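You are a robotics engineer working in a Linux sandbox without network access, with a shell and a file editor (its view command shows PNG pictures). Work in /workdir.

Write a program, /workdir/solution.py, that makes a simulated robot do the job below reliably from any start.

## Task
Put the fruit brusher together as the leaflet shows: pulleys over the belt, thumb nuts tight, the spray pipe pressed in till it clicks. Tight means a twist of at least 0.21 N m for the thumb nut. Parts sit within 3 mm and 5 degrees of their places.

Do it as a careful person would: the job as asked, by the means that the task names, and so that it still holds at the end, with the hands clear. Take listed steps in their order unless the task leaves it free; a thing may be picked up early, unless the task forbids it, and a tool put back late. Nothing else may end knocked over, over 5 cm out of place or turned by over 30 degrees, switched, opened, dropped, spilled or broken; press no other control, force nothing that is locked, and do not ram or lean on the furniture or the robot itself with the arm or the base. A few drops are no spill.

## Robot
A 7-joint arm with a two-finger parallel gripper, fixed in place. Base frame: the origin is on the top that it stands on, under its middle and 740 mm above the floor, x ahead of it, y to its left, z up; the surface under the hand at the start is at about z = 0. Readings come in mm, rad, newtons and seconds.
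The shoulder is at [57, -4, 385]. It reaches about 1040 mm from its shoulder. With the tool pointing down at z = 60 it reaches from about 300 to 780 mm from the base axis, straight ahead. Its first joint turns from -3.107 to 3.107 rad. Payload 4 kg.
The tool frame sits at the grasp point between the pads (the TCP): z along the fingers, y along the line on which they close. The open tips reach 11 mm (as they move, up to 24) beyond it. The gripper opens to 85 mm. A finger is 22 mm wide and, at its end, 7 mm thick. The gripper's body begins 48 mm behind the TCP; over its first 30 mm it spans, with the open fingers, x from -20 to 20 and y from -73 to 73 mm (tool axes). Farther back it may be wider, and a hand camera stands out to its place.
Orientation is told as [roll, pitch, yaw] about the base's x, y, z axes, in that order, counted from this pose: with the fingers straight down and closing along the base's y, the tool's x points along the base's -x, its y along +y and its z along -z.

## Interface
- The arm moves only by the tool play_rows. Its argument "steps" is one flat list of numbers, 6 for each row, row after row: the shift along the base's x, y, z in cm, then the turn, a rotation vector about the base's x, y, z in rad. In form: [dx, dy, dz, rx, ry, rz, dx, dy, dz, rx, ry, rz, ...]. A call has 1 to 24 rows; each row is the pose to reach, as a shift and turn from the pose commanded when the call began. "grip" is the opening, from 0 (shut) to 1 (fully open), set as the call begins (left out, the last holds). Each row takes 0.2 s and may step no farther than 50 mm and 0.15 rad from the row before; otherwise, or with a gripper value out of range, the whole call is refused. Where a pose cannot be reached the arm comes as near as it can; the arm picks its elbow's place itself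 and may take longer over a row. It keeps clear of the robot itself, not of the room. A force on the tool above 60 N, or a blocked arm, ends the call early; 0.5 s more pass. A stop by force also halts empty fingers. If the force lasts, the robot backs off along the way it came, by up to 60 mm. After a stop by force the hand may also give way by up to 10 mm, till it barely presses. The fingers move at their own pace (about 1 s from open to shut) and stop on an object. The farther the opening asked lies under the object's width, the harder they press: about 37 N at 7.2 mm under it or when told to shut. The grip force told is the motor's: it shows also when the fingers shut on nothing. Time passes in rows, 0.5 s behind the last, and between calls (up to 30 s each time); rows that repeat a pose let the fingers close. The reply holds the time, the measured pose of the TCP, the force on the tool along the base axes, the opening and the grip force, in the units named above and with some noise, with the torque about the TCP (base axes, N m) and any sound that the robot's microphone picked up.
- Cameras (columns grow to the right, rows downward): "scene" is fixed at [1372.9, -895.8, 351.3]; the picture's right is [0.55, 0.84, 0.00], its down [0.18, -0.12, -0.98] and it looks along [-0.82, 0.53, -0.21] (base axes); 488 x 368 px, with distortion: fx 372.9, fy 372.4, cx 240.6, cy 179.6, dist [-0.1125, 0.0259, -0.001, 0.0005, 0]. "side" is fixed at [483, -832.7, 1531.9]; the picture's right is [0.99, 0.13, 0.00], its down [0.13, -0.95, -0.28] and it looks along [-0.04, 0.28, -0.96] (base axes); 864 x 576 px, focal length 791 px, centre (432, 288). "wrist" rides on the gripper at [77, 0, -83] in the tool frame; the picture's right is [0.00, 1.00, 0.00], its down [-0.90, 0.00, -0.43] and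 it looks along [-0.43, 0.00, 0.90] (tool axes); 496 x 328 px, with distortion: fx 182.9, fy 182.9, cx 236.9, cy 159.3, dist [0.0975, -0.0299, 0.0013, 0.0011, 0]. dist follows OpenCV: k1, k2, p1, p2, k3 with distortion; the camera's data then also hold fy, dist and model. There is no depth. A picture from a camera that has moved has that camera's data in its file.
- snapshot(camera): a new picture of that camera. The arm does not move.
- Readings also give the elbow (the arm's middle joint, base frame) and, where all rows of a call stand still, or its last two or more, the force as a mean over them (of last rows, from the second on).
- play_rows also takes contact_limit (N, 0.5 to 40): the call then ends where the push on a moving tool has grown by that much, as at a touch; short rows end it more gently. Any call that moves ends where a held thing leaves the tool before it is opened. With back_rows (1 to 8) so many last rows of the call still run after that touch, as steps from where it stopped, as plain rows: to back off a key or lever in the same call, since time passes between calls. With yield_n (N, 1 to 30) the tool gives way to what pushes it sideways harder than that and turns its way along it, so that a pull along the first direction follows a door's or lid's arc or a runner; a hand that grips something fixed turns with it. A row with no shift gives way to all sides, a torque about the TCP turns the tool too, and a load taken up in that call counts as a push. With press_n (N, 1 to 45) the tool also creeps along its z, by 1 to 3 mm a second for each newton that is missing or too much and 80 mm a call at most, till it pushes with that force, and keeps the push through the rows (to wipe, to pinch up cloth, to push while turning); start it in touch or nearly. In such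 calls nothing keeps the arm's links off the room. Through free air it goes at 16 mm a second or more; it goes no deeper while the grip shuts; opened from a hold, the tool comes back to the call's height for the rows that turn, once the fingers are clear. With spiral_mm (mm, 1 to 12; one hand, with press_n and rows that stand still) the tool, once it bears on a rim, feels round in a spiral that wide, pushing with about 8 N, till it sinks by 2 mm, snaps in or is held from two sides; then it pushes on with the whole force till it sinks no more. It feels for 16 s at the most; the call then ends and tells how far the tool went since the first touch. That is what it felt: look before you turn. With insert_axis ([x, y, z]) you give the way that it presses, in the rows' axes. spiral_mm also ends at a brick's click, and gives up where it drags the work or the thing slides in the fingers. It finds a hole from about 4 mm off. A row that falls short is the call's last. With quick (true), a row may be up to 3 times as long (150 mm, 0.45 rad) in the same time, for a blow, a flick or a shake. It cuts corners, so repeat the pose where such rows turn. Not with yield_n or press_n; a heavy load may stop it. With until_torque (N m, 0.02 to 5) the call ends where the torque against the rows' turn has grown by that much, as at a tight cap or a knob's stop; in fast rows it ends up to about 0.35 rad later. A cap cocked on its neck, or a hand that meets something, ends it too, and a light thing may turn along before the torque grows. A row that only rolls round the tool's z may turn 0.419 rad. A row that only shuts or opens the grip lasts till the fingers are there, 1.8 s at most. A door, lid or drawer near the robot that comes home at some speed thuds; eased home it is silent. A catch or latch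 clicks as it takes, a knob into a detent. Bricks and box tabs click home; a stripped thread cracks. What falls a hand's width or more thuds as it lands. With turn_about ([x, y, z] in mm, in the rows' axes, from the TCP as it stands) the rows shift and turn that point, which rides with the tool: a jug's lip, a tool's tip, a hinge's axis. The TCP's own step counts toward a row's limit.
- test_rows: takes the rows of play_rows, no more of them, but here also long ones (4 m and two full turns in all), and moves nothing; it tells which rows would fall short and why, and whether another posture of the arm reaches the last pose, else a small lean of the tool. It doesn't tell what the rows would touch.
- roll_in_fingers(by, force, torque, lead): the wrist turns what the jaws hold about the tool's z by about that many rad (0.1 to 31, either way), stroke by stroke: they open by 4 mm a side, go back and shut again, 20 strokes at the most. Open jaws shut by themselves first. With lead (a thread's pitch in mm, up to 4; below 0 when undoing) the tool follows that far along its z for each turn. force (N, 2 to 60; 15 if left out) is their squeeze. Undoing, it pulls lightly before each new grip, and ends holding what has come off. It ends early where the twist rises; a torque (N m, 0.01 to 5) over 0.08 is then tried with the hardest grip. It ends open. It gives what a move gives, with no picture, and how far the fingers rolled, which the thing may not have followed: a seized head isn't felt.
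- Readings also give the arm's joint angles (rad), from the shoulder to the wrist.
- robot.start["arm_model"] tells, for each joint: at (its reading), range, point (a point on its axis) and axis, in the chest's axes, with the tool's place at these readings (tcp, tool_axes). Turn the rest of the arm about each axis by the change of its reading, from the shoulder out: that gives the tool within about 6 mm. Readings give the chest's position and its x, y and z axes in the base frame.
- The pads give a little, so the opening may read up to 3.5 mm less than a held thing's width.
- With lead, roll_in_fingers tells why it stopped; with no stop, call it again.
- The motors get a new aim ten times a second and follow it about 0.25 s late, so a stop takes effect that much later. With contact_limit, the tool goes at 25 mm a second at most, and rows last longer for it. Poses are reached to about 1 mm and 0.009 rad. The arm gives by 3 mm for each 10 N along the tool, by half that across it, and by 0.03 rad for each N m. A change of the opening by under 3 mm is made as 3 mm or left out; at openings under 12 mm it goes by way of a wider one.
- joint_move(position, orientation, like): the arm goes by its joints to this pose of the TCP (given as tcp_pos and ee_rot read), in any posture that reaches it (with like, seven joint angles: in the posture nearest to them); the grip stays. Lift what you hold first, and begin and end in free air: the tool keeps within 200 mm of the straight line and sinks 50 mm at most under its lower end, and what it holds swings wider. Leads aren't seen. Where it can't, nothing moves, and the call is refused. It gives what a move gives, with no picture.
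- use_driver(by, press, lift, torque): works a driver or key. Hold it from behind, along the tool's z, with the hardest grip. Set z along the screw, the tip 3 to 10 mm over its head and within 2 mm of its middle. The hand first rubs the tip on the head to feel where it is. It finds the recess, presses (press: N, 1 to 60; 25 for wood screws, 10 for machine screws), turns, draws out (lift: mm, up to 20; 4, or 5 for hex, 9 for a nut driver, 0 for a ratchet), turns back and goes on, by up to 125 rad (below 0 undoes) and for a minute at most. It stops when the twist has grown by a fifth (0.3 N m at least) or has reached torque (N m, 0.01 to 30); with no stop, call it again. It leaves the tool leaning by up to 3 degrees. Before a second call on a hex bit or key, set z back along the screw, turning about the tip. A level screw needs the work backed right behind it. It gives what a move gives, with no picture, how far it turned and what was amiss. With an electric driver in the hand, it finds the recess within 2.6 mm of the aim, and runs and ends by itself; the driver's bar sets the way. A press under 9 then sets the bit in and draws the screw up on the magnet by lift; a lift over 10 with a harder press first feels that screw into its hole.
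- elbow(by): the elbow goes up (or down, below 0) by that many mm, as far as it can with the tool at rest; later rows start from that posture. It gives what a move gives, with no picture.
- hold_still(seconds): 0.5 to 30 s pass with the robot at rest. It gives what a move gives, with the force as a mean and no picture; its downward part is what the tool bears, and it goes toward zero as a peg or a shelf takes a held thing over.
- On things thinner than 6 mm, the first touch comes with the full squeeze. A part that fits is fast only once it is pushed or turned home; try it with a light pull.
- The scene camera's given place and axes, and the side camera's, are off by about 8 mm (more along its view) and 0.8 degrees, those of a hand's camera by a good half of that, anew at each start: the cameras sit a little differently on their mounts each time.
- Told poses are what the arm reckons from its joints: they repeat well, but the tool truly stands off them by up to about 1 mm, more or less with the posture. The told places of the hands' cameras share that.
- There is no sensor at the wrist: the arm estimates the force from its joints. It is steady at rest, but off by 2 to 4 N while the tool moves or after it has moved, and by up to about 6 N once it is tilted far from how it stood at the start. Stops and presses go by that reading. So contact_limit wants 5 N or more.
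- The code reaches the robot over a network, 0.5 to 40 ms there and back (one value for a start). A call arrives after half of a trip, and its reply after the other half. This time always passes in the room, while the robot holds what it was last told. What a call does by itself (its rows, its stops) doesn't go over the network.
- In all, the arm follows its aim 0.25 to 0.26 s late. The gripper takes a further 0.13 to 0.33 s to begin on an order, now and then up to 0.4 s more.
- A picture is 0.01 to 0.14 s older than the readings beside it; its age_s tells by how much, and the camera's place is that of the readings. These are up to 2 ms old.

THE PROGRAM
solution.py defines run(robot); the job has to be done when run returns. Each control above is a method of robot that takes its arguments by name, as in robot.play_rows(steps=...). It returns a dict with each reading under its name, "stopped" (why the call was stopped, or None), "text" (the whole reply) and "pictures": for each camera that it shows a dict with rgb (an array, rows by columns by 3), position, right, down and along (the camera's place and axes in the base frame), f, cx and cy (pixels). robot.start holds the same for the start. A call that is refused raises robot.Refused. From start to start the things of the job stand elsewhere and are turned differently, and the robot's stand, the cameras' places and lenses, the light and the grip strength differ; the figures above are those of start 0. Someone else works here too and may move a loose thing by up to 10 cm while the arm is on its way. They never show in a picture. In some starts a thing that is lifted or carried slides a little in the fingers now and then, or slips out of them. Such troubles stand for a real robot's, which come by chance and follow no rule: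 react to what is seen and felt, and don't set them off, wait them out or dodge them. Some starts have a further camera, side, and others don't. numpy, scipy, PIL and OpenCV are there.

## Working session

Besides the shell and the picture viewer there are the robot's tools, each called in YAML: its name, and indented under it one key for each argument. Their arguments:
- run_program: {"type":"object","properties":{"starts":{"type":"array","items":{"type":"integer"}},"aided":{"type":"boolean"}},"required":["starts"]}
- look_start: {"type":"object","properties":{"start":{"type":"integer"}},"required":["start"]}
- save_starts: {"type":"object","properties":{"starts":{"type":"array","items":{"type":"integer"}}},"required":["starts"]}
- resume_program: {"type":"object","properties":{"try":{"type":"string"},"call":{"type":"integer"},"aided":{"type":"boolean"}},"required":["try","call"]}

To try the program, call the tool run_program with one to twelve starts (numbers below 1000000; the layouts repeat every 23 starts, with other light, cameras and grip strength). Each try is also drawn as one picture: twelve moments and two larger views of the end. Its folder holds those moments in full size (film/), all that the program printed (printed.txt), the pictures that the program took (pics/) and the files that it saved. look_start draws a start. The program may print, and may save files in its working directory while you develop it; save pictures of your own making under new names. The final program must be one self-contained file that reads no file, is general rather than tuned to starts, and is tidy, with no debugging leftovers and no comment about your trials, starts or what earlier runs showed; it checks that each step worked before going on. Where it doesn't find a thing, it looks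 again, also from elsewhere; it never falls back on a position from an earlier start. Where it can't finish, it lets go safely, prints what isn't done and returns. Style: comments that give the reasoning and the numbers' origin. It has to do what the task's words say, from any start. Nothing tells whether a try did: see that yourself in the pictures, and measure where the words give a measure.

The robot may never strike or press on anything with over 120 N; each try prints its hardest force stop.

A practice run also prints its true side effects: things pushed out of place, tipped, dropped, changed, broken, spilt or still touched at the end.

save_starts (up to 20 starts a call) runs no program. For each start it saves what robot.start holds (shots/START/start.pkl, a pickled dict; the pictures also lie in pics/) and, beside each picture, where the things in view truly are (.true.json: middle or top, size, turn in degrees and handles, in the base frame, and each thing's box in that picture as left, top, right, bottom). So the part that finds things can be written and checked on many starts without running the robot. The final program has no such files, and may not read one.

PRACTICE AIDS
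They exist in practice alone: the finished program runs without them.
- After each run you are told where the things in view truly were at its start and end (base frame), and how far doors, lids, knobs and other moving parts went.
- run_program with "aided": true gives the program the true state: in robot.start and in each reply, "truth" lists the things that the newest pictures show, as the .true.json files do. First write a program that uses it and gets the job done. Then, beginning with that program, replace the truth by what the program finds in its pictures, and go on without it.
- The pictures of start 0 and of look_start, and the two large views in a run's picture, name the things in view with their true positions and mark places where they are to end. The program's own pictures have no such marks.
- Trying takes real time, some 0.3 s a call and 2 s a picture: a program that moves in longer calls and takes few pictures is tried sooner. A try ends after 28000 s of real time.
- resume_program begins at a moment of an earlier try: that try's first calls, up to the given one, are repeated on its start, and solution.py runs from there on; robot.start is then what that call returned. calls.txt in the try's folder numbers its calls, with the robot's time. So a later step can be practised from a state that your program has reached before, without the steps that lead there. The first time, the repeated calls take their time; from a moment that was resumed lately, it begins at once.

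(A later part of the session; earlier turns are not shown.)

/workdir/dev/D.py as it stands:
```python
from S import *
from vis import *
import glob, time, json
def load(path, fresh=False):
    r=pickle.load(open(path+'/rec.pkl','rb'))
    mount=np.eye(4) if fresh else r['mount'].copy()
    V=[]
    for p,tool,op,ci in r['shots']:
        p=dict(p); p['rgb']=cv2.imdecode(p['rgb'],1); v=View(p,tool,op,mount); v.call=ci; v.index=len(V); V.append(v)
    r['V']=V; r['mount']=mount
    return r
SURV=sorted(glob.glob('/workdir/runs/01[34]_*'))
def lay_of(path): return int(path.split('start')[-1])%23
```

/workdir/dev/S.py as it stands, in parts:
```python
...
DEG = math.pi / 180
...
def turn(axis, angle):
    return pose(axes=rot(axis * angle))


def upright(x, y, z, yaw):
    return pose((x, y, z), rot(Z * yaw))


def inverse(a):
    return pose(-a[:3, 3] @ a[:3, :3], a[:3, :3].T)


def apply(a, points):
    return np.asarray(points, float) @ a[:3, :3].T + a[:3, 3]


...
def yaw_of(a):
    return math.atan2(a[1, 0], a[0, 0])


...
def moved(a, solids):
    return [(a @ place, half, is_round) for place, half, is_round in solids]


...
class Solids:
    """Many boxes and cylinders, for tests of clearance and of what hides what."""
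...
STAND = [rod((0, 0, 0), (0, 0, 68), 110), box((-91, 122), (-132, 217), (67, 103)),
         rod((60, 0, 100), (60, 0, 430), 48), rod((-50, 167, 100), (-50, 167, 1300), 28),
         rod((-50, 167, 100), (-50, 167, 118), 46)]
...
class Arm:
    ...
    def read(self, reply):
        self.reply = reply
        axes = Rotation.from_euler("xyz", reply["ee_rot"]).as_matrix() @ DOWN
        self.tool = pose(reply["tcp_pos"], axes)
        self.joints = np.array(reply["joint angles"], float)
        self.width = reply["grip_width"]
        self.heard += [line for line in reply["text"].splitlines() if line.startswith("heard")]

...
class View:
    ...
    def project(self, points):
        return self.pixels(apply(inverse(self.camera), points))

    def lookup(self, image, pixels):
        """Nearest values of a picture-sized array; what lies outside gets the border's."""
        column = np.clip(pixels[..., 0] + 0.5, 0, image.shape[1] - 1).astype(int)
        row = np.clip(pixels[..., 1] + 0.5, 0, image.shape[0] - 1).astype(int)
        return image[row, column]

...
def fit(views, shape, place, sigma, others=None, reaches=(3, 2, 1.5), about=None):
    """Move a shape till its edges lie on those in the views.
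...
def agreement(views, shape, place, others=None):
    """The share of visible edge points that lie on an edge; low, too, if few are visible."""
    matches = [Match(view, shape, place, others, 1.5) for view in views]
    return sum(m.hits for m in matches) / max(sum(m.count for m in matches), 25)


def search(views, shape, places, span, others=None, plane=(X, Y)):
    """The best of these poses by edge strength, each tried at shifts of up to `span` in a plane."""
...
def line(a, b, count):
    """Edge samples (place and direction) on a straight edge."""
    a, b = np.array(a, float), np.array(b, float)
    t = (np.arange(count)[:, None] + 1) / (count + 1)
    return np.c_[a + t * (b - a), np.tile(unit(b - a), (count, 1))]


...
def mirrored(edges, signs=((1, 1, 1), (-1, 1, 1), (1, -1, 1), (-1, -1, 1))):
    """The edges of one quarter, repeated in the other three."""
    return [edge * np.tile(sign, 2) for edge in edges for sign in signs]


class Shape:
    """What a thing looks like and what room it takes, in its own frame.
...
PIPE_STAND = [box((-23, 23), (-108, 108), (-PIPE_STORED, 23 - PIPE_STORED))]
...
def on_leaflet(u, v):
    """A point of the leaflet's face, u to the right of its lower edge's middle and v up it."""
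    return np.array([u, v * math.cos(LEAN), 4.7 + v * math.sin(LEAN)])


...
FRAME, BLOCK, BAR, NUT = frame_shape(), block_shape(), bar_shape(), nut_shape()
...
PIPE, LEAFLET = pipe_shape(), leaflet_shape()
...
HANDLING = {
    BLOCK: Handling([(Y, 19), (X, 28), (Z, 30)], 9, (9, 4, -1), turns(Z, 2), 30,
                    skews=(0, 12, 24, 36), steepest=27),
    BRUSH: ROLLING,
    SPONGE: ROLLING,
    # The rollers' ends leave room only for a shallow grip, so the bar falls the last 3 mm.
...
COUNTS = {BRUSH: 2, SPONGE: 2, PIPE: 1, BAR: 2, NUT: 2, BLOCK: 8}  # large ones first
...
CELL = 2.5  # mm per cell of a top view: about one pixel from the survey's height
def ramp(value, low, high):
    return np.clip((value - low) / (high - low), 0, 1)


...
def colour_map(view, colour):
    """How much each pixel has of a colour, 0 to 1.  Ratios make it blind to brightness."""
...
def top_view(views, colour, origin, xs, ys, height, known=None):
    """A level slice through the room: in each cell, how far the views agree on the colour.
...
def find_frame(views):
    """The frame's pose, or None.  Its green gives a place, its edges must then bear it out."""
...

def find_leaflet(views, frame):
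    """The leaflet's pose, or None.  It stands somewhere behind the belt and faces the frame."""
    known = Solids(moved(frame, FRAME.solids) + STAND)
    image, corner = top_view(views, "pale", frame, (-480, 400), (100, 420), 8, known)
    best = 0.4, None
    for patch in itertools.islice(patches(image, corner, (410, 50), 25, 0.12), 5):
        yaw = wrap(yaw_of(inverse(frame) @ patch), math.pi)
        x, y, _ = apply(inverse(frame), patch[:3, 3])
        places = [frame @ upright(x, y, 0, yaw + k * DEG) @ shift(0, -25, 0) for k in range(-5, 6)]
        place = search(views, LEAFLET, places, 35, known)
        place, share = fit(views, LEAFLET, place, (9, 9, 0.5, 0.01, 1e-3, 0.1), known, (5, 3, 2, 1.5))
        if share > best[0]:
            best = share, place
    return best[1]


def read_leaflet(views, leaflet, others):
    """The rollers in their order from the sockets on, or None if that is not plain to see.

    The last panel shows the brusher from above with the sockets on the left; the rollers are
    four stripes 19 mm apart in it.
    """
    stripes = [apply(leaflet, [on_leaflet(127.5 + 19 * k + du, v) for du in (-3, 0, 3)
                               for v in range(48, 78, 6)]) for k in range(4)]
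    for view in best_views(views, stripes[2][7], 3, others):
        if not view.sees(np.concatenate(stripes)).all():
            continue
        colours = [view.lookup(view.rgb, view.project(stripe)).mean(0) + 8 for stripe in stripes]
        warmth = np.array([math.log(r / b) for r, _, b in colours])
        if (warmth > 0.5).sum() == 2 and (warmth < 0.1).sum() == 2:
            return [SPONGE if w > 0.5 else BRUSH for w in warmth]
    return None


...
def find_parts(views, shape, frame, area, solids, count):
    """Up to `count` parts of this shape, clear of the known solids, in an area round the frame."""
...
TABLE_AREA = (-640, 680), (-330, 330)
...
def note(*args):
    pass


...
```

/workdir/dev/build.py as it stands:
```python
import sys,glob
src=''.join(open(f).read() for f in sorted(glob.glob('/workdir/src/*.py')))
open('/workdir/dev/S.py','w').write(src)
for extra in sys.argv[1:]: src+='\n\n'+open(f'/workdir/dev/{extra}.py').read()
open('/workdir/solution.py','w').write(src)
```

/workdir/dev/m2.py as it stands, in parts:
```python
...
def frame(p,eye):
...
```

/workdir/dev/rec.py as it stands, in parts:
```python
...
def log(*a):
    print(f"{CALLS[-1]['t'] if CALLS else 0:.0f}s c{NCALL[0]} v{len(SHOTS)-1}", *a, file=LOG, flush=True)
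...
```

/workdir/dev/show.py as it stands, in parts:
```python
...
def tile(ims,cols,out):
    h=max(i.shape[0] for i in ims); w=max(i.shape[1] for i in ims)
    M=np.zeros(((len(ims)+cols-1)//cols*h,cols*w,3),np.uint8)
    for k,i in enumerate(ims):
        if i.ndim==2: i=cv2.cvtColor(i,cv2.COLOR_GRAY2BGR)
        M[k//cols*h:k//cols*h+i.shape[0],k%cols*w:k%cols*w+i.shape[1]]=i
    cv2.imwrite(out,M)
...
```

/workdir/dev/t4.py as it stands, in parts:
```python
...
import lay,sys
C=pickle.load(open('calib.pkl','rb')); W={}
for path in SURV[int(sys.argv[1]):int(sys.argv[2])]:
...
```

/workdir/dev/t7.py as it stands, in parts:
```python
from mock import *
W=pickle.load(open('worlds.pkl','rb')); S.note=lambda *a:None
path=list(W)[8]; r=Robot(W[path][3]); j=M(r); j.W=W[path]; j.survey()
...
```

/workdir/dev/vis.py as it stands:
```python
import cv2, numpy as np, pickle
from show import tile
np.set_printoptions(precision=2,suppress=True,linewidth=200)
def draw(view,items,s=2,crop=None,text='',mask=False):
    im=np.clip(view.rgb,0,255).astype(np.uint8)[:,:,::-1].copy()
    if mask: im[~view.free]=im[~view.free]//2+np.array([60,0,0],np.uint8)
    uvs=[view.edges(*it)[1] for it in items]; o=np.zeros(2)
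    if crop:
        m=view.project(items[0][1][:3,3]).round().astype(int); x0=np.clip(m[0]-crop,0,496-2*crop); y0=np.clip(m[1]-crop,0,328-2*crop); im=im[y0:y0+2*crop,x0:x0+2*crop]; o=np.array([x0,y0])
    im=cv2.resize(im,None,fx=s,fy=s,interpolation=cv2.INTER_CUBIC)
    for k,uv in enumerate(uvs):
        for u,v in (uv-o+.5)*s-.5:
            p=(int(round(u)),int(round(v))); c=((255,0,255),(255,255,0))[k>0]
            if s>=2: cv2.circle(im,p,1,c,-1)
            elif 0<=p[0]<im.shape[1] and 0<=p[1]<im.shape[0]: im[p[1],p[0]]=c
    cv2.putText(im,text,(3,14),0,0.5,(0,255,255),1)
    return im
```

View /workdir/v/a.png

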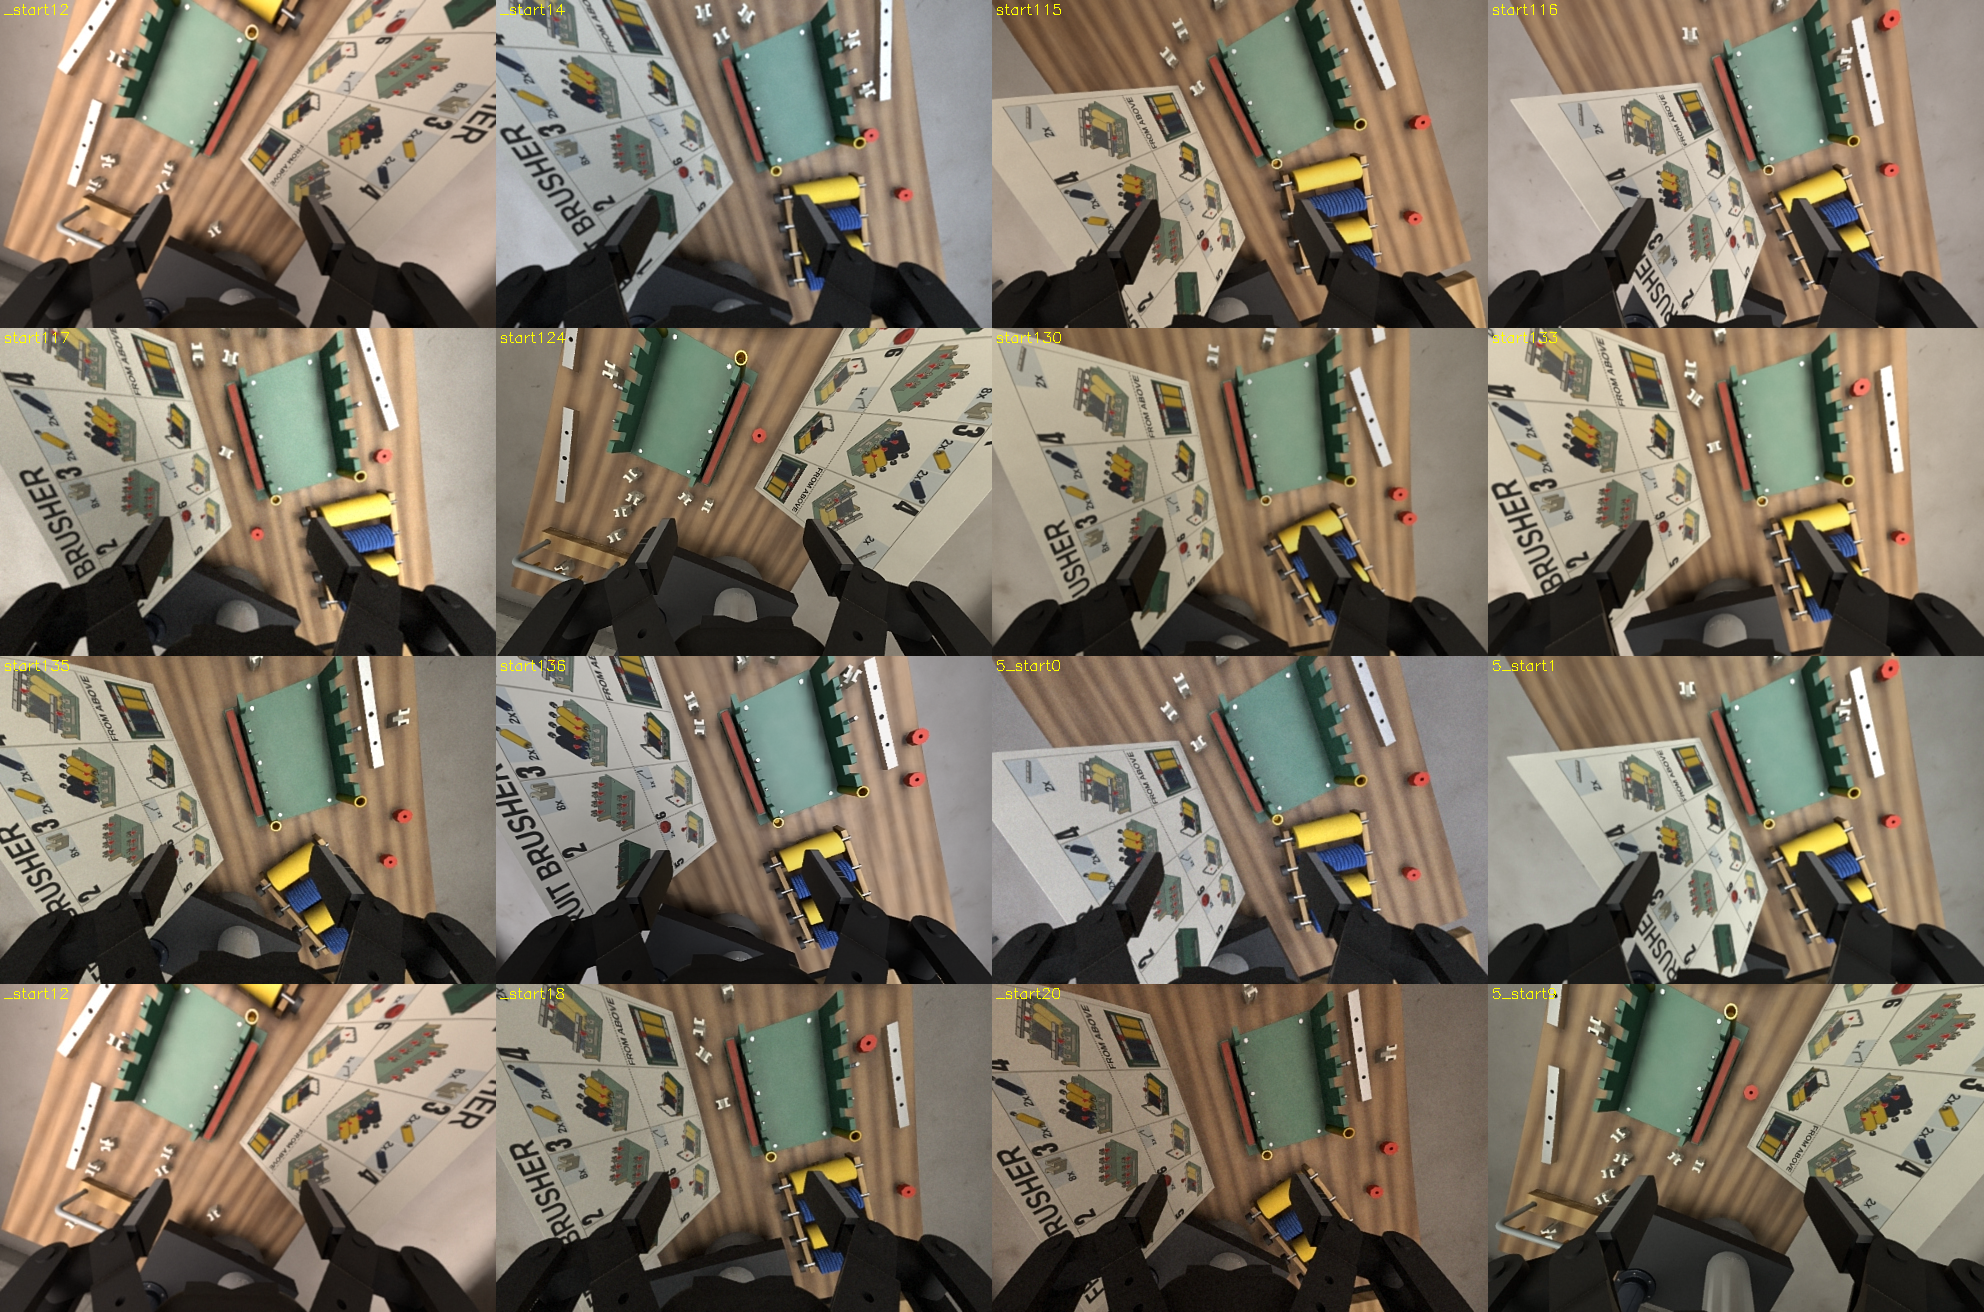

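```bash
cd /workdir; python - <<'E'
import re
p='src/e_finding.py'; s=open(p).read()
a=s.index('def find_leaflet'); b=s.index('def read_leaflet')
s=s[:a]+'''def find_leaflet(views, frame):
    """The leaflet's pose, or None.  It stands somewhere behind the belt and faces the frame.

    Its lower edge and corners are a step from wood to pale, which no line of its print is.
    """
    pairs = [(on_leaflet(u, 10), (u, -12, 0)) for u in np.linspace(-200, 200, 12)]
    pairs += [(on_leaflet(side * 200, v), on_leaflet(side * 220, v))
              for side in (-1, 1) for v in range(6, 50, 8)]
    spots = apply(frame, list(itertools.product(range(-330, 270, 7), range(110, 370, 7), [0])))
    best, best_place = -math.inf, None
    for yaw in yaw_of(frame) + np.arange(-20, 21, 2) * DEG:
        points = spots[:, None, None] + apply(turn(Z, yaw), pairs)
        steps = np.zeros(len(spots))
        for view in views:
            pixels = view.project(points)
            pale = view.lookup(colour_map(view, "pale"), pixels)
            steps += ((pale[..., 0] - pale[..., 1]) * view.lookup(view.free, pixels).all(-1)).sum(1)
        if steps.max() > best:
            best, best_place = steps.max(), upright(*spots[steps.argmax()], yaw)
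    known = Solids(moved(frame, FRAME.solids) + STAND)
    place = search(views, LEAFLET, [best_place @ turn(Z, k * DEG) for k in range(-3, 4)], 15, known)
    place, share = fit(views, LEAFLET, place, (9, 9, 0.5, 0.01, 1e-3, 0.1), known, (5, 3, 2, 1.5))
    note("leaflet", best / len(views), share)
    return place if share > 0.6 else None


'''+s[b:]
open(p,'w').write(s)
E
cd dev; python build.py; cat > t9.py <<'E'
from D import *
import S
S.note=lambda k,*a: print(np.array(a),end=' ')
ALL=sorted(glob.glob('/workdir/runs/01[345]_*'))
for path in ALL:
    r=load(path,fresh=True); V=r['V']
    F=find_frame(V[:1]); t=time.time()
    for n in (1,2):
        L=find_leaflet(V[:n],F)
        print(None if L is None else (np.r_[(inverse(F)@L)[:2,3],yaw_of(inverse(F)@L)/DEG]).round(),end=' | ')
    print(path[-8:],round(time.time()-t,1))
E
python t9.py
```

```text
[16.06  0.99] [-119.  207.   -6.] | [16.09  0.93] [-118.  207.   -6.] | _start12 0.8
[23.97  1.  ] [ 58. 202.   4.] | [20.86  0.93] [ 56. 202.   4.] | _start14 0.8
[22.79  0.95] [-100.  220.   -5.] | [23.18  0.95] [-100.  221.   -5.] | start115 0.9
[23.93  1.  ] [-123.  148.    3.] | [23.77  0.9 ] [-123.  148.    3.] | start116 0.9
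[21.9  1. ] [ 13. 197.  -2.] | [20.37  0.79] [ 12. 200.  -2.] | start117 0.8
[23.95  0.94] [-134.  236.   -2.] | [19.97  0.69] [-130.  235.   -2.] | start124 0.9
[20.98  1.  ] [-68. 200.  -4.] | [22.37  0.95] [-67. 199.  -4.] | start130 0.9
[21.42  0.84] [-10. 217.  -3.] | [22.53  0.84] [-10. 217.  -3.] | start133 0.9
[20.94  1.  ] [  1. 235.   1.] | [22.33  0.82] [  3. 239.   1.] | start135 0.9
[19.05  0.92] [ 56. 217.  -6.] | [17.18  0.88] [ 64. 216.  -6.] | start136 0.9
[20.89  0.95] [-100.  220.   -5.] | [22.35  0.99] [-100.  220.   -5.] | 5_start0 0.9
[23.82  1.  ] [-123.  148.    3.] | [23.79  0.85] [-121.  148.    3.] | 5_start1 0.9
[16.03  0.99] [-119.  207.   -6.] | [16.12  0.93] [-118.  206.   -6.] | _start12 0.9
[23.36  0.97] [-11. 218.  -3.] | [23.42  0.96] [-12. 217.  -3.] | _start18 0.9
[20.86  0.89] [ -1. 231.   1.] | [21.83  0.76] [  1. 236.   1.] | _start20 0.9
[19.45  0.9 ] [-125.  234.   -2.] | [17.72  0.86] [-127.  234.   -3.] | 5_start9 0.9
```

```bash
cd /workdir; python - <<'E'
p='src/e_finding.py'; s=open(p).read()
s=s.replace('''    note("leaflet", best / len(views), share)
    return place if share > 0.6 else None''','''    return place if share > 0.55 and best > 0.4 * len(pairs) * len(views) else None''')
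open(p,'w').write(s)
E
cd dev; python build.py rec r_job
```

```text
(no output)
```

run_program:
  starts: [0]

```text
start 0: the program ran to its end; ended at 71 s after 47 calls; force stops 0; side effects: none; picture: runs/016_start0/film.png
truly, at the start (base frame, mm): bearing block middle [647.0, -196.0, 15.0], turned 0.0 degrees; bearing block middle [663.0, -290.0, 15.0], turned 92.0 degrees; bearing block middle [943.0, -180.0, 15.0], turned 85.0 degrees; bearing block middle [539.0, -172.0, 15.0], turned 97.0 degrees; bearing block middle [685.0, -474.0, 15.0], turned -48.0 degrees; bearing block middle [810.0, -343.0, 15.0], turned 80.0 degrees; bearing block middle [617.0, -149.0, 15.0], turned -167.0 degrees; bearing block middle [622.0, -443.0, 15.0], turned -168.0 degrees; brush roller middle [163.0, -314.0, 33.0], turned -12.0 degrees; brush roller middle [11.0, -282.0, 33.0], turned -12.0 degrees; sponge roller middle [240.0, -330.0, 33.0], turned -12.0 degrees; sponge roller middle [87.0, -298.0, 33.0], turned -12.0 degrees; clamp bar middle [460.0, -524.0, 8.0], turned -175.0 degrees; clamp bar middle [741.0, -528.0, 8.0], turned 177.0 degrees; thumb nut middle [33.0, -490.0, 12.0], turned -55.0 degrees; thumb nut middle [251.0, -564.0, 12.0], turned -53.0 degrees
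truly, at the end (base frame, mm): bearing block middle [647.0, -196.0, 15.0], turned 0.0 degrees; bearing block middle [663.0, -290.0, 15.0], turned 92.0 degrees; bearing block middle [943.0, -180.0, 15.0], turned 85.0 degrees; bearing block middle [539.0, -172.0, 15.0], turned 97.0 degrees; bearing block middle [685.0, -474.0, 15.0], turned -48.0 degrees; bearing block middle [810.0, -343.0, 15.0], turned 80.0 degrees; bearing block middle [617.0, -149.0, 15.0], turned -167.0 degrees; bearing block middle [622.0, -443.0, 15.0], turned -168.0 degrees; brush roller middle [163.0, -314.0, 33.0], turned -12.0 degrees; brush roller middle [11.0, -282.0, 33.0], turned -12.0 degrees; sponge roller middle [240.0, -330.0, 33.0], turned -12.0 degrees; sponge roller middle [87.0, -298.0, 33.0], turned -12.0 degrees; clamp bar middle [460.0, -524.0, 8.0], turned -175.0 degrees; clamp bar middle [741.0, -528.0, 8.0], turned 177.0 degrees; thumb nut middle [33.0, -490.0, 12.0], turned -55.0 degrees; thumb nut middle [251.0, -564.0, 12.0], turned -53.0 degrees
```

```bash
cd /workdir; cut -c1-250 runs/016_start0/log.txt
```

```text
44s c34 v15 survey [ 460.  -334.5   -0.1] [-1.3 -0.1 -0.4] ['b', 'b', 's', 's'] 17
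56s c37 v16   reloc spray pipe 0.85 [-0.4 -0.6 -0.4  0.   0.  -0.1]
62s c41 v16 slide 5 False [-4.8  0.9 -0.2] [0.8, -1.0, -1.0] [0.37, 0.13, -0.17]
63s c42 v16 slide 10 False [-9.2  2.3 -0.1] [0.4, -0.6, -1.3] [0.39, 0.04, -0.06]
65s c43 v16 slide 20 False [-19.    5.   -0.2] [0.0, -2.9, -2.3] [0.67, -0.01, 0.05]
68s c44 v16 slide 45 False [-43.5  11.3  -0.1] [-0.7, -1.0, -0.3] [0.37, -0.11, 0.07]
70s c47 v17   reloc spray pipe 0.94 [ 0.1 -0.4  0.1 -0.   0.1 -0.3]
```

```bash
cd /workdir/dev; cat > t8.py <<'E'
from D import *
r=load('/workdir/runs/016_start0'); V=r['V']
P=[p for n,p in r['world'] if n=='spray pipe'][0]; Q=[p for n,p,f in r['things'] if n=='spray pipe'][0]
a=STAND_SHAPE=Shape('s',PIPE_STAND,mirrored([line((0,108,-77),(23,108,-77),4),line((23,0,-77),(23,108,-77),14),line((23,0,-100),(23,108,-100),14)]))
ims=[draw(V[16],[(PIPE,P,None),(a,P,None)],s=2),draw(V[17],[(PIPE,Q,None),(a,Q,None)],s=2)]
tile(ims,2,'../v/a.png')
E
python t8.py
```

```text
(no output)
```

View /workdir/v/a.png

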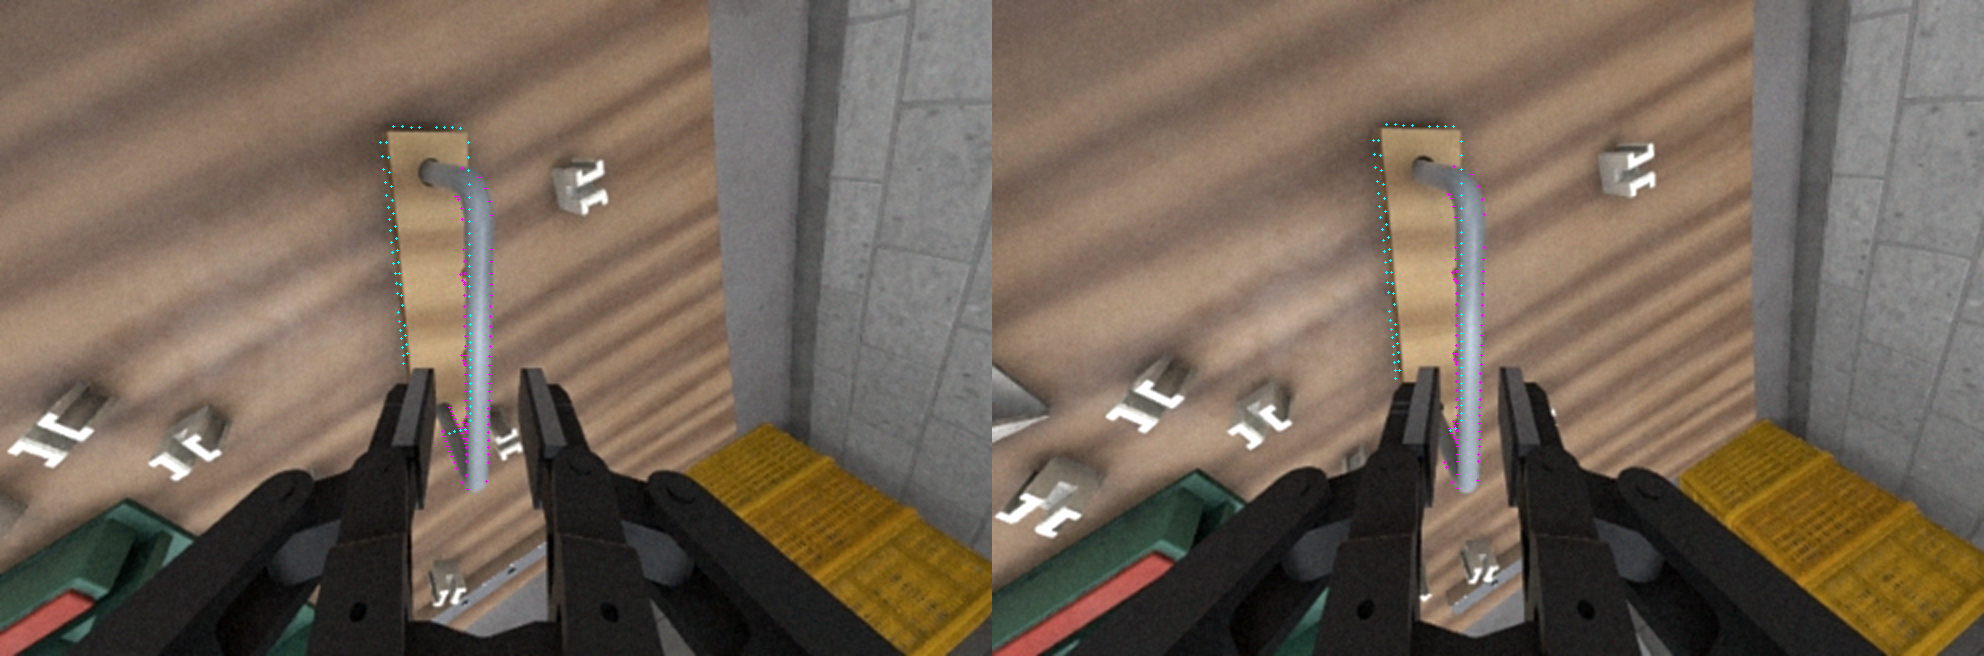

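```bash
cd /workdir; tail -32 runs/015_start1/log.txt | cut -c1-520; for s in 9 18; do tail -6 runs/015_start$s/log.txt | cut -c1-200; done
```

```text
469s c285 v66   insert 0 [ 0.2 -0.1 -2.1] [-0.9, -0.1, -1.8] 
472s c288 v67   frame 0.72 [-0.4  0.5 -0.7  0.2  0.1 -0. ]
472s c288 v67   inspect 0.99 [-0.6 -0.1  0.7 -0.2  0.3 -0.5]
472s c288 v67 PLAN thumb nut at [ 512.8 -217.2   14.8] up 1 r502 lean 0>0 w29.7/48  to [  0. -85.  91.] q3 0.0
476s c291 v68   reloc thumb nut 0.92 [-0.2 -0.3  0.1  0.  -0.  -1.4]
486s c297 v69   held 0.79 [-0.1  0.6  0.1  0.1 -0.   0. ] slid 0.79 [-0.1  0.9 -0.1  0.4 -0.1  0. ] 
486s c297 v69   frame 0.86 [-0.1  0.3 -0.9  0.  -0.   0.1]
489s c299 v69   insert 0 [ 0.1 -0.2  1.2] [-4.2, -0.4, 5.2] 
489s c300 v69   screw [622.6  28.1 129. ] None ['wrist_force: [0.4, 1.2, -0.4]', 'mean force: [0.62, 1.04, -0.8]', 'grip_width: 44.8', 'fingers rolled: 12.601', 'strokes: 5']
489s c301 v69   screw [623.   28.2 126.5] None ['wrist_force: [-0.6, 0.0, -0.2]', 'mean force: [-0.64, 0.07, -0.24]', 'grip_width: 44.8', 'fingers rolled: 12.601', 'strokes: 5']
489s c302 v69   screw [622.7  27.8 124.4] None ['wrist_force: [0.2, -0.8, -0.8]', 'mean force: [0.38, -1.03, -0.79]', 'grip_width: 44.8', 'fingers rolled: 12.601', 'strokes: 5']
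489s c303 v69   screw [622.8  27.8 124.5] the twist at the wrist rose to the torque asked for ['wrist_force: [0.2, 0.4, 0.5]', 'mean force: [0.09, 0.58, 0.53]', 'grip_width: 44.8', 'fingers rolled: 0.192', 'strokes: 2', 'stopped: the twist at the wrist rose to the torque asked for']
688s c306 v70   frame 0.78 [-0.2  0.1 -0.1  0.  -0.   0.1]
688s c306 v70   inspect 0.72 [ 0.1 -0.1  0.2  0.1  0.   0.2]
688s c306 v70 PLAN thumb nut at [760.4 -34.1  14.7] up 1 r701 lean 0>0 w29.7/48  to [ 0. 85. 91.] q3 0.1
691s c309 v71   reloc thumb nut 0.95 [ 0.8 -0.2  0.2 -0.  -0.  -1.1]
702s c315 v72   held 0.85 [ 0.4  0.4 -0.1 -0.   0.   0. ] slid 0.87 [ 0.9  0.3 -0.5 -0.2 -0.6  0. ] 
702s c315 v72   frame 0.72 [ 0.3  0.2 -0.5  0.   0.   0.1]
704s c317 v72   insert 0 [-0.6 -0.5  0.5] [-2.4, -0.4, 6.8] 
704s c318 v72   screw [502.3 148.6 128.6] None ['wrist_force: [0.2, -0.6, -1.0]', 'mean force: [0.21, -0.61, -1.09]', 'grip_width: 44.8', 'fingers rolled: 12.601', 'strokes: 5']
704s c319 v72   screw [502.2 148.5 127.2] None ['wrist_force: [0.2, -0.5, 0.2]', 'mean force: [0.09, -0.48, 0.26]', 'grip_width: 44.8', 'fingers rolled: 12.601', 'strokes: 5']
704s c320 v72   screw [503.3 148.2 125.4] None ['wrist_force: [-0.2, -0.3, -1.0]', 'mean force: [-0.24, -0.44, -1.05]', 'grip_width: 44.8', 'fingers rolled: 12.601', 'strokes: 5']
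704s c321 v72   screw [503.5 147.9 125.3] the twist at the wrist rose to the torque asked for ['wrist_force: [-0.6, 0.3, -1.1]', 'mean force: [-0.56, 0.3, -1.01]', 'grip_width: 44.8', 'fingers rolled: 0.192', 'strokes: 2', 'stopped: the twist at the wrist rose to the torque asked for']
903s c324 v73   frame 0.77 [-0.1  0.4  0.1 -0.   0.   0.1]
903s c324 v73   inspect 0.83 [-0.1 -0.   0.1 -0.1  0.1  0.4]
903s c324 v73 PLAN spray pipe at [843.8 428.8 100. ] up 1 r870 lean 33>33 w12/34  to [-134.     0.   153.5] q3 0.2
911s c328 v74   reloc spray pipe 0.88 [ 0.4  1.9 -0.1  0.   0.  -0.3]
926s c335 v75   held 0.88 [ 0.4 -0.1  0.3  0.3  0.7 -0.3] slid 0.88 [ 0.7 -0.3  0.8  0.5  0.8 -0.4] 
926s c335 v75   frame 0.88 [-0.2 -0.8 -0.3 -0.2  0.1  0.2]
930s c337 v75   insert 0 [-0.1  0.4  1.5] [0.5, -1.5, 7.0] 
933s c340 v76   frame 0.87 [-0.3 -0.1 -0.5 -0.1  0.   0.2]
933s c340 v76   inspect 0.86 [-0.2  0.7  2.4  0.4  0.8 -0.4]
848s c294 v68   frame 0.73 [-0.  -0.1  0.6  0.1 -0.   0. ]
852s c296 v68   insert 0 [ 5.5  0.4 18.3] [0.8, -0.6, 0.7] 
857s c297 v68    STOP stopped in row 3: it sank and bears again, or is held from two sides; the commanded pose is now the measured o [529.  305.7 171.2] [-0.3, -1.6, 1.9]
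857s c297 v68   spiral 0 [ 5.2 -3.4  0.3] [-0.3, -1.6, 1.9] ['wrist_force: [-0.3, -1.6, 1.9]', 'mean force: [-0.33, -1.99, 7.78]', 'grip_width: 11.6', 'the tool went since the first touch: [-0.6, -3.6
860s c300 v69   frame 0.92 [-0.  -0.2  0.1 -0.1  0.  -0. ]
860s c300 v69   inspect 0.90 [ 0.4 -0.  -1.3  0.6  0.3  0.1]
832s c296 v69   reloc spray pipe 0.94 [ 0.3 -0.1 -1.2 -0.  -0.  -0.1]
847s c303 v70   held 0.93 [ 0.3  0.2  0.  -0.1 -0.2  0. ] slid 1.00 [ 1.6  0.3  2.9  1.9  1.2 -0.9] 
847s c303 v70   frame 0.97 [ 0.5 -0.6 -0.3 -0.1  0.1  0.1]
851s c305 v70   insert 0 [ 0.  -0.1  1.5] [-0.3, 1.4, 8.5] 
855s c308 v71   frame 0.93 [ 0.2 -0.2 -0.  -0.1  0.1  0.1]
855s c308 v71   inspect 0.95 [-0.4 -0.   1.5  0.3 -0.2 -0.3]
```

```bash
cd /workdir/dev; cat > t8.py <<'E'
from D import *
import S
r=load('/workdir/runs/015_start12'); V=r['V'][:16]; F=r['frame']; L=r['leaflet']
solids=STAND+moved(F,FRAME.room)+moved(L,LEAFLET.room)
for n,p in r['world'][:9]:
    sh=[k for k in COUNTS if k.name==n][0]; solids+=moved(p,sh.room)+moved(p,HANDLING[sh].holder)
_l=S.locate; ims=[]
def loc(near,shape,spot,span,others,rests):
    p,s=_l(near,shape,spot,span,others,rests); print(spot[:2,3],len(near),p[:3,3],round(p[2,2]),round(s,2),[round(agreement([v],shape,p,others),2) for v in near])
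    if np.hypot(*(p[:2,3]-[761,26]))<30 or np.hypot(*(p[:2,3]-[201,286]))<30: ims.extend(draw(v,[(shape,p,others)],s=4,crop=40) for v in near)
    return p,s
S.locate=loc
find_parts(V,BLOCK,F,TABLE_AREA,solids,8)
tile(ims,6,'../v/a.png')
E
python t8.py
```

```text
[1060.62  483.74] 1 [1072.99  466.64    9.5 ] 0 0.36 [0.44]
[1018.13  596.24] 1 [1016.57  589.61   14.01] 0 0.21 [0.29]
[1058.13  536.24] 1 [1070.73  539.51    0.  ] 1 0.48 [0.48]
[1060.62  451.24] 1 [1051.25  444.96   -0.03] 1 0.37 [0.37]
[-31.88 426.33] 3 [-30.57 425.45   0.32] 1 0.69 [0.73, 0.63, 0.69]
[248.1  293.81] 3 [248.03 293.69   0.27] 1 0.7 [0.42, 0.81, 0.75]
[418.12 476.29] 3 [417.48 475.88  -0.13] 1 0.8 [0.71, 0.84, 0.85]
[125.62 433.82] 3 [127.42 432.26  -0.2 ] 1 0.69 [0.77, 0.68, 0.65]
[1068.08   61.24] 1 [1087.88   64.54   14.  ] 0 0.34 [0.42]
[198.12 423.81] 3 [199.51 423.51   0.07] 1 0.72 [0.62, 0.76, 0.77]
[200.6  286.31] 3 [201.06 284.86   0.45] 1 0.62 [0.35, 0.71, 0.68]
[-166.87  608.85] 1 [-166.23  611.12   14.  ] 0 0.09 [0.17]
[-26.9  241.33] 3 [-28.7  240.56  -0.15] 1 0.88 [0.88, 0.88, 0.87]
[153.09 121.32] 3 [152.89 118.69   0.07] 1 0.73 [0.87, 0.66, 0.67]
[345.59  91.3 ] 1 [361.81  91.28   9.5 ] 0 0.2 [0.28]
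[490.62 428.79] 3 [484.29 421.44   6.46] 1 0.49 [0.52, 0.49, 0.44]
[340.58  61.3 ] 1 [348.81  57.69   9.5 ] 0 0.17 [0.25]
[408.12 428.8 ] 3 [397.86 424.36   6.34] 1 0.47 [0.42, 0.54, 0.44]
[1073.08   41.24] 1 [1078.68   45.32   -0.  ] 1 0.4 [0.4]
[460.62 428.79] 3 [469.85 422.75   6.49] 1 0.41 [0.21, 0.49, 0.41]
```

```bash
cd /workdir; grep -c heard runs/015_start*/log.txt; grep heard runs/015_start*/log.txt; grep -n "spiral" runs/015_start9/log.txt | tail -1 | cut -c150-700; cd dev; cat > t8.py <<'E'
from D import *
import S
_c=S.colour_map
def cm(view,colour):
    if colour!='wood': return _c(view,colour)
    r, g, b = np.moveaxis(np.log(cv2.GaussianBlur(view.rgb, (0, 0), 0.6) + 8), -1, 0)
    wooden = view.free & (r - b > 0.27) & (r - g > 0.1) & (g - b > 0.1) & (r - b < 1) & (g > 3.9)
    if wooden.sum()<500: return 0*r
    w=np.median((r-b)[wooden])
    return ramp(np.abs(r-b-w),0.25,0.15)
S.colour_map=cm
ims=[]
C=pickle.load(open('calib.pkl','rb')); W=pickle.load(open('worlds.pkl','rb'))
for path in SURV:
    r=load(path); V=r['V']; r['mount'][:],F,L=C[path]
    known=Solids(STAND+moved(F,FRAME.solids)+moved(L,LEAFLET.room))
    im,c=top_view(V,'wood',F,(-800,800),(-450,550),0,known)
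    im=cv2.cvtColor((im*255).astype(np.uint8),8)
    for n,p in W[path][2]:
        sh=[k for k in COUNTS if k.name==n][0]
        for q in apply(inverse(c)@p,sh.points)[::5]: cv2.circle(im,(int(q[0]/CELL),int(q[1]/CELL)),1,(0,0,255),-1)
    o=apply(inverse(c),(60,0,0))/CELL
    for rr in (100,730): cv2.circle(im,(int(o[0]),int(o[1])),int(rr/CELL),(255,200,0),1)
    im=im[::-1].copy(); cv2.putText(im,str(lay_of(path)),(5,20),0,.7,(0,255,0),2); ims.append(cv2.resize(im,None,fx=.75,fy=.75))
tile(ims,4,'../v/a.png')
E
python t8.py
```

```text
runs/015_start0/log.txt:0
runs/015_start1/log.txt:0
runs/015_start12/log.txt:0
runs/015_start18/log.txt:0
runs/015_start20/log.txt:0
runs/015_start9/log.txt:0
1.6', 'the tool went since the first touch: [-0.6, -3.6, -18.1]', 'stopped in row 3: it sank and bears again, or is held from two sides; the commanded pose is now the measured one']
```

View /workdir/v/a.png

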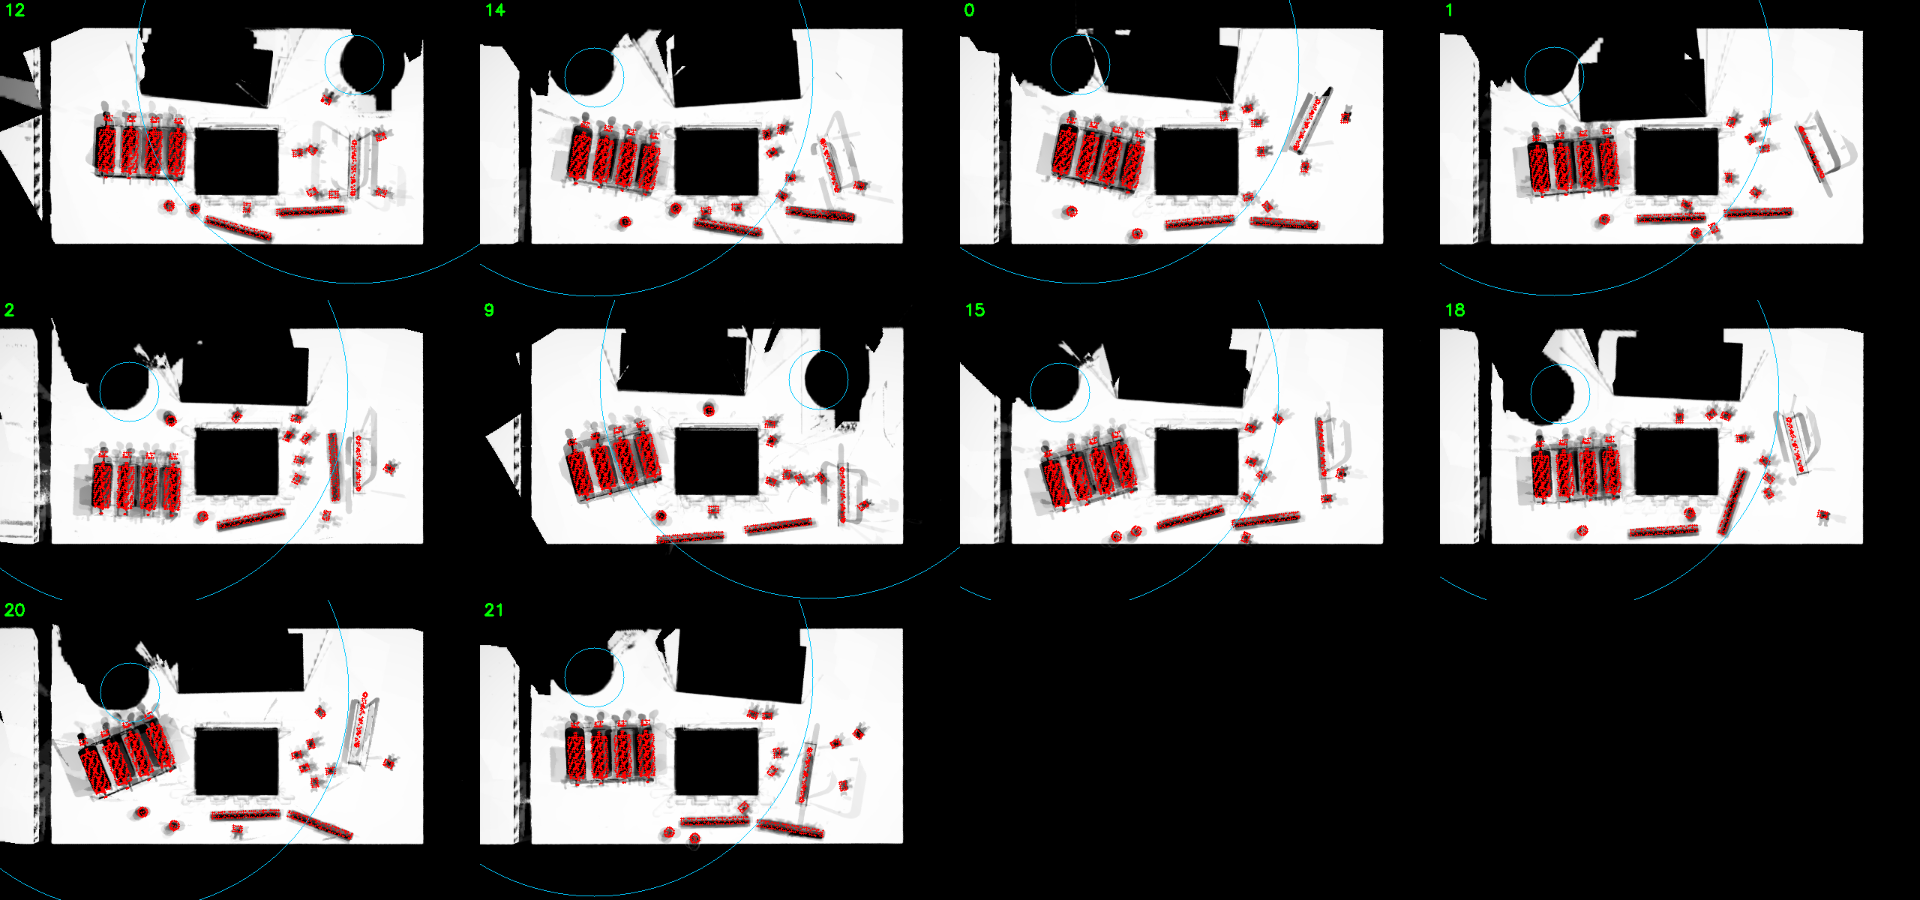

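```bash
cd /workdir; grep -l -i "snap" runs/*/printed.txt runs/*/log.txt runs/*/calls.txt 2>/dev/null; for f in $(grep -l "heard" runs/*/printed.txt runs/*/log.txt 2>/dev/null); do echo $f; grep -B12 -A6 "heard" $f | cut -c1-260 | tail -32; done; tail -8 runs/015_start9/calls.txt | cut -c1-250
```

```text
runs/004_start0/printed.txt
runs/012_start0/printed.txt
runs/004_start0/calls.txt
runs/005_start0/calls.txt
runs/006_start0/calls.txt
runs/007_start0/calls.txt
runs/008_start12/calls.txt
runs/008_start14/calls.txt
runs/008_start15/calls.txt
runs/008_start2/calls.txt
runs/008_start22/calls.txt
runs/011_start0/calls.txt
runs/012_start0/calls.txt
runs/013_start12/calls.txt
runs/013_start14/calls.txt
runs/014_start115/calls.txt
runs/014_start116/calls.txt
runs/014_start117/calls.txt
runs/014_start124/calls.txt
runs/014_start130/calls.txt
runs/014_start133/calls.txt
runs/014_start135/calls.txt
runs/014_start136/calls.txt
runs/015_start0/calls.txt
runs/015_start1/calls.txt
runs/015_start12/calls.txt
runs/015_start18/calls.txt
runs/015_start20/calls.txt
runs/015_start9/calls.txt
runs/016_start0/calls.txt
runs/012_start0/printed.txt
grip 16.9 [237.7, -339.6, 45.2] [-0.002, 0.002, 1.362] F [-3.0, -2.7, -1.9] T [0.41, -0.26, -0.1] w 51.7 36.2 ['mean force: [-1.42, -1.73, -0.37]']
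up 18.4 [237.6, -338.9, 219.4] [-0.002, 0.002, 1.362] F [-2.8, -0.2, -1.9] T [0.05, -0.29, -0.06] w 51.7 35.8 []
grip 28.8 [238.0, -339.9, 44.5] [0.0, 0.005, 1.365] F [-1.1, 0.3, 1.7] T [0.22, 0.03, -0.11] w 51.3 36.6 ['mean force: [-1.24, -0.43, 0.92]']
up 30.2 [238.1, -339.9, 219.7] [0.002, 0.003, 1.365] F [-0.6, 0.6, -1.2] T [0.04, 0.15, -0.08] w 51.3 35.9 []
pipe grip 44.9 [820.7, -177.5, 114.7] [0.349, -0.002, -2.019] F [-0.6, 0.0, -0.6] T [0.25, 0.03, -0.12] w 12.1 36.8 ['mean force: [-0.69, 0.0, -0.61]']
pipe up 46.4 [820.9, -177.9, 154.5] [0.349, -0.002, -2.019] F [-1.1, 0.6, -3.0] T [0.19, -0.21, -0.14] w 12.1 36.7 []
STOP stopped in row 8: the force on the tool changed by as much as was asked; the commanded pose now lies on the row's line, as far along as the tool got
in 53.8 [320.7, -312.4, 169.0] [0.351, 0.0, -1.569] F [0.6, -3.4, -4.3] T [0.34, 0.04, 0.05] w 11.7 36.6 ['heard: snap', "stopped in row 8: the force on the tool changed by as much as was asked; the commanded pose now lies on the row's line, as far along as th
press 56.0 [320.6, -312.3, 169.0] [0.352, 0.0, -1.567] F [-0.4, -0.7, 12.8] T [0.51, 0.13, 0.08] w 11.7 36.9 ['mean force: [-0.66, -0.44, 13.67]']
press 58.0 [320.6, -312.3, 168.9] [0.356, -0.002, -1.568] F [-2.4, 1.4, 24.3] T [0.5, 0.08, 0.06] w 11.7 37.0 ['mean force: [-2.43, 1.38, 23.71]']
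press 60.1 [323.0, -313.2, 162.2] [0.36, -0.009, -1.569] F [-2.2, 1.3, 31.7] T [0.44, -0.2, -0.04] w 11.7 36.6 ['mean force: [-3.75, 1.77, 29.98]']
SHORT [ 309.31919427 -313.2         199.78770483] time_s: 62.8
tcp_pos: [306.7, -312.1, 185.7]
ee_rot: [0.347, 0.002, -1.569]
295 849.4 s play_rows
296 851.9 s play_rows
297 857.2 s play_rows
298 858.3 s play_rows
299 860.0 s play_rows
300 860.0 s snapshot
301 862.2 s play_rows
302 863.1 s joint_move
```

```bash
cd /workdir; for s in 9 18; do grep -A1 -B1 screw runs/015_start$s/log.txt | grep -v frame | sed -e "s/'wrist_force[^']*', //; s/'mean force[^']*', //" | cut -c1-200; done; grep -n "roll_in" -A1 runs/015_start1/calls.txt | head -12; grep -il "roll" runs/*/printed.txt
```

```text
420s c256 v61   insert 0 [-0.3 -0.1  0.9] [-3.0, -2.9, 5.1] 
420s c257 v61   screw [389.7 370.1 128.8] None ['grip_width: 44.4', 'fingers rolled: 12.601', 'strokes: 5']
420s c258 v61   screw [390.2 370.7 126.2] None ['grip_width: 44.4', 'fingers rolled: 12.601', 'strokes: 5']
420s c259 v61   screw [389.8 370.5 124.2] None ['grip_width: 44.4', 'fingers rolled: 12.601', 'strokes: 5']
420s c260 v61   screw [389.9 370.6 124.2] the twist at the wrist rose to the torque asked for ['grip_width: 44.4', 'fingers rolled: 0.192', 'strokes: 2', 'stopped: the twist at the wrist rose to the t
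--
635s c274 v64   insert 0 [-0.4 -0.5  0.8] [-3.0, -0.9, 6.9] 
635s c275 v64   screw [390.3 200.6 128.9] None ['grip_width: 44.4', 'fingers rolled: 12.601', 'strokes: 5']
635s c276 v64   screw [389.7 200.3 127.4] None ['grip_width: 44.4', 'fingers rolled: 12.601', 'strokes: 5']
635s c277 v64   screw [389.5 200.9 124.4] None ['grip_width: 44.4', 'fingers rolled: 12.601', 'strokes: 5']
635s c278 v64   screw [390.1 200.1 124.4] the twist at the wrist rose to the torque asked for ['grip_width: 44.4', 'fingers rolled: 0.297', 'strokes: 2', 'stopped: the twist at the wrist rose to the t
423s c267 v64   insert 0 [-0.3 -0.1  1. ] [-1.6, 1.3, 5.3] 
423s c268 v64   screw [ 460.1 -319.9  128.5] None ['grip_width: 44.9', 'fingers rolled: 12.601', 'strokes: 5']
423s c269 v64   screw [ 459.9 -320.   126. ] None ['grip_width: 44.9', 'fingers rolled: 12.601', 'strokes: 5']
423s c270 v64   screw [ 459.7 -320.   123.6] None ['grip_width: 44.9', 'fingers rolled: 12.601', 'strokes: 5']
423s c271 v64   screw [ 459.9 -320.   123.9] the twist at the wrist rose to the torque asked for ['grip_width: 44.9', 'fingers rolled: 0.192', 'strokes: 2', 'stopped: the twist at the wrist rose to th
--
634s c285 v67   insert 0 [ 1.  -0.1  2.1] [-0.4, -0.8, 6.8] 
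634s c286 v67   screw [ 459.7 -150.1  131.2] None ['grip_width: 44.9', 'fingers rolled: 12.601', 'strokes: 5']
634s c287 v67   screw [ 460.3 -150.1  128.1] None ['grip_width: 44.9', 'fingers rolled: 12.601', 'strokes: 5']
634s c288 v67   screw [ 459.6 -149.7  126.3] None ['grip_width: 44.9', 'fingers rolled: 12.601', 'strokes: 5']
634s c289 v67   screw [ 459.8 -149.7  126.4] the twist at the wrist rose to the torque asked for ['grip_width: 44.9', 'fingers rolled: 0.192', 'strokes: 2', 'stopped: the twist at the wrist rose to th
300:300 540.4 s roll_in_fingers
301:301 602.4 s roll_in_fingers
302:302 663.0 s roll_in_fingers
303:303 685.7 s roll_in_fingers
304-304 686.4 s play_rows
--
318:318 755.2 s roll_in_fingers
319:319 817.0 s roll_in_fingers
320:320 878.6 s roll_in_fingers
321:321 900.8 s roll_in_fingers
322-322 901.5 s play_rows
runs/004_start0/printed.txt
runs/011_start0/printed.txt
runs/015_start0/printed.txt
runs/015_start20/printed.txt
```

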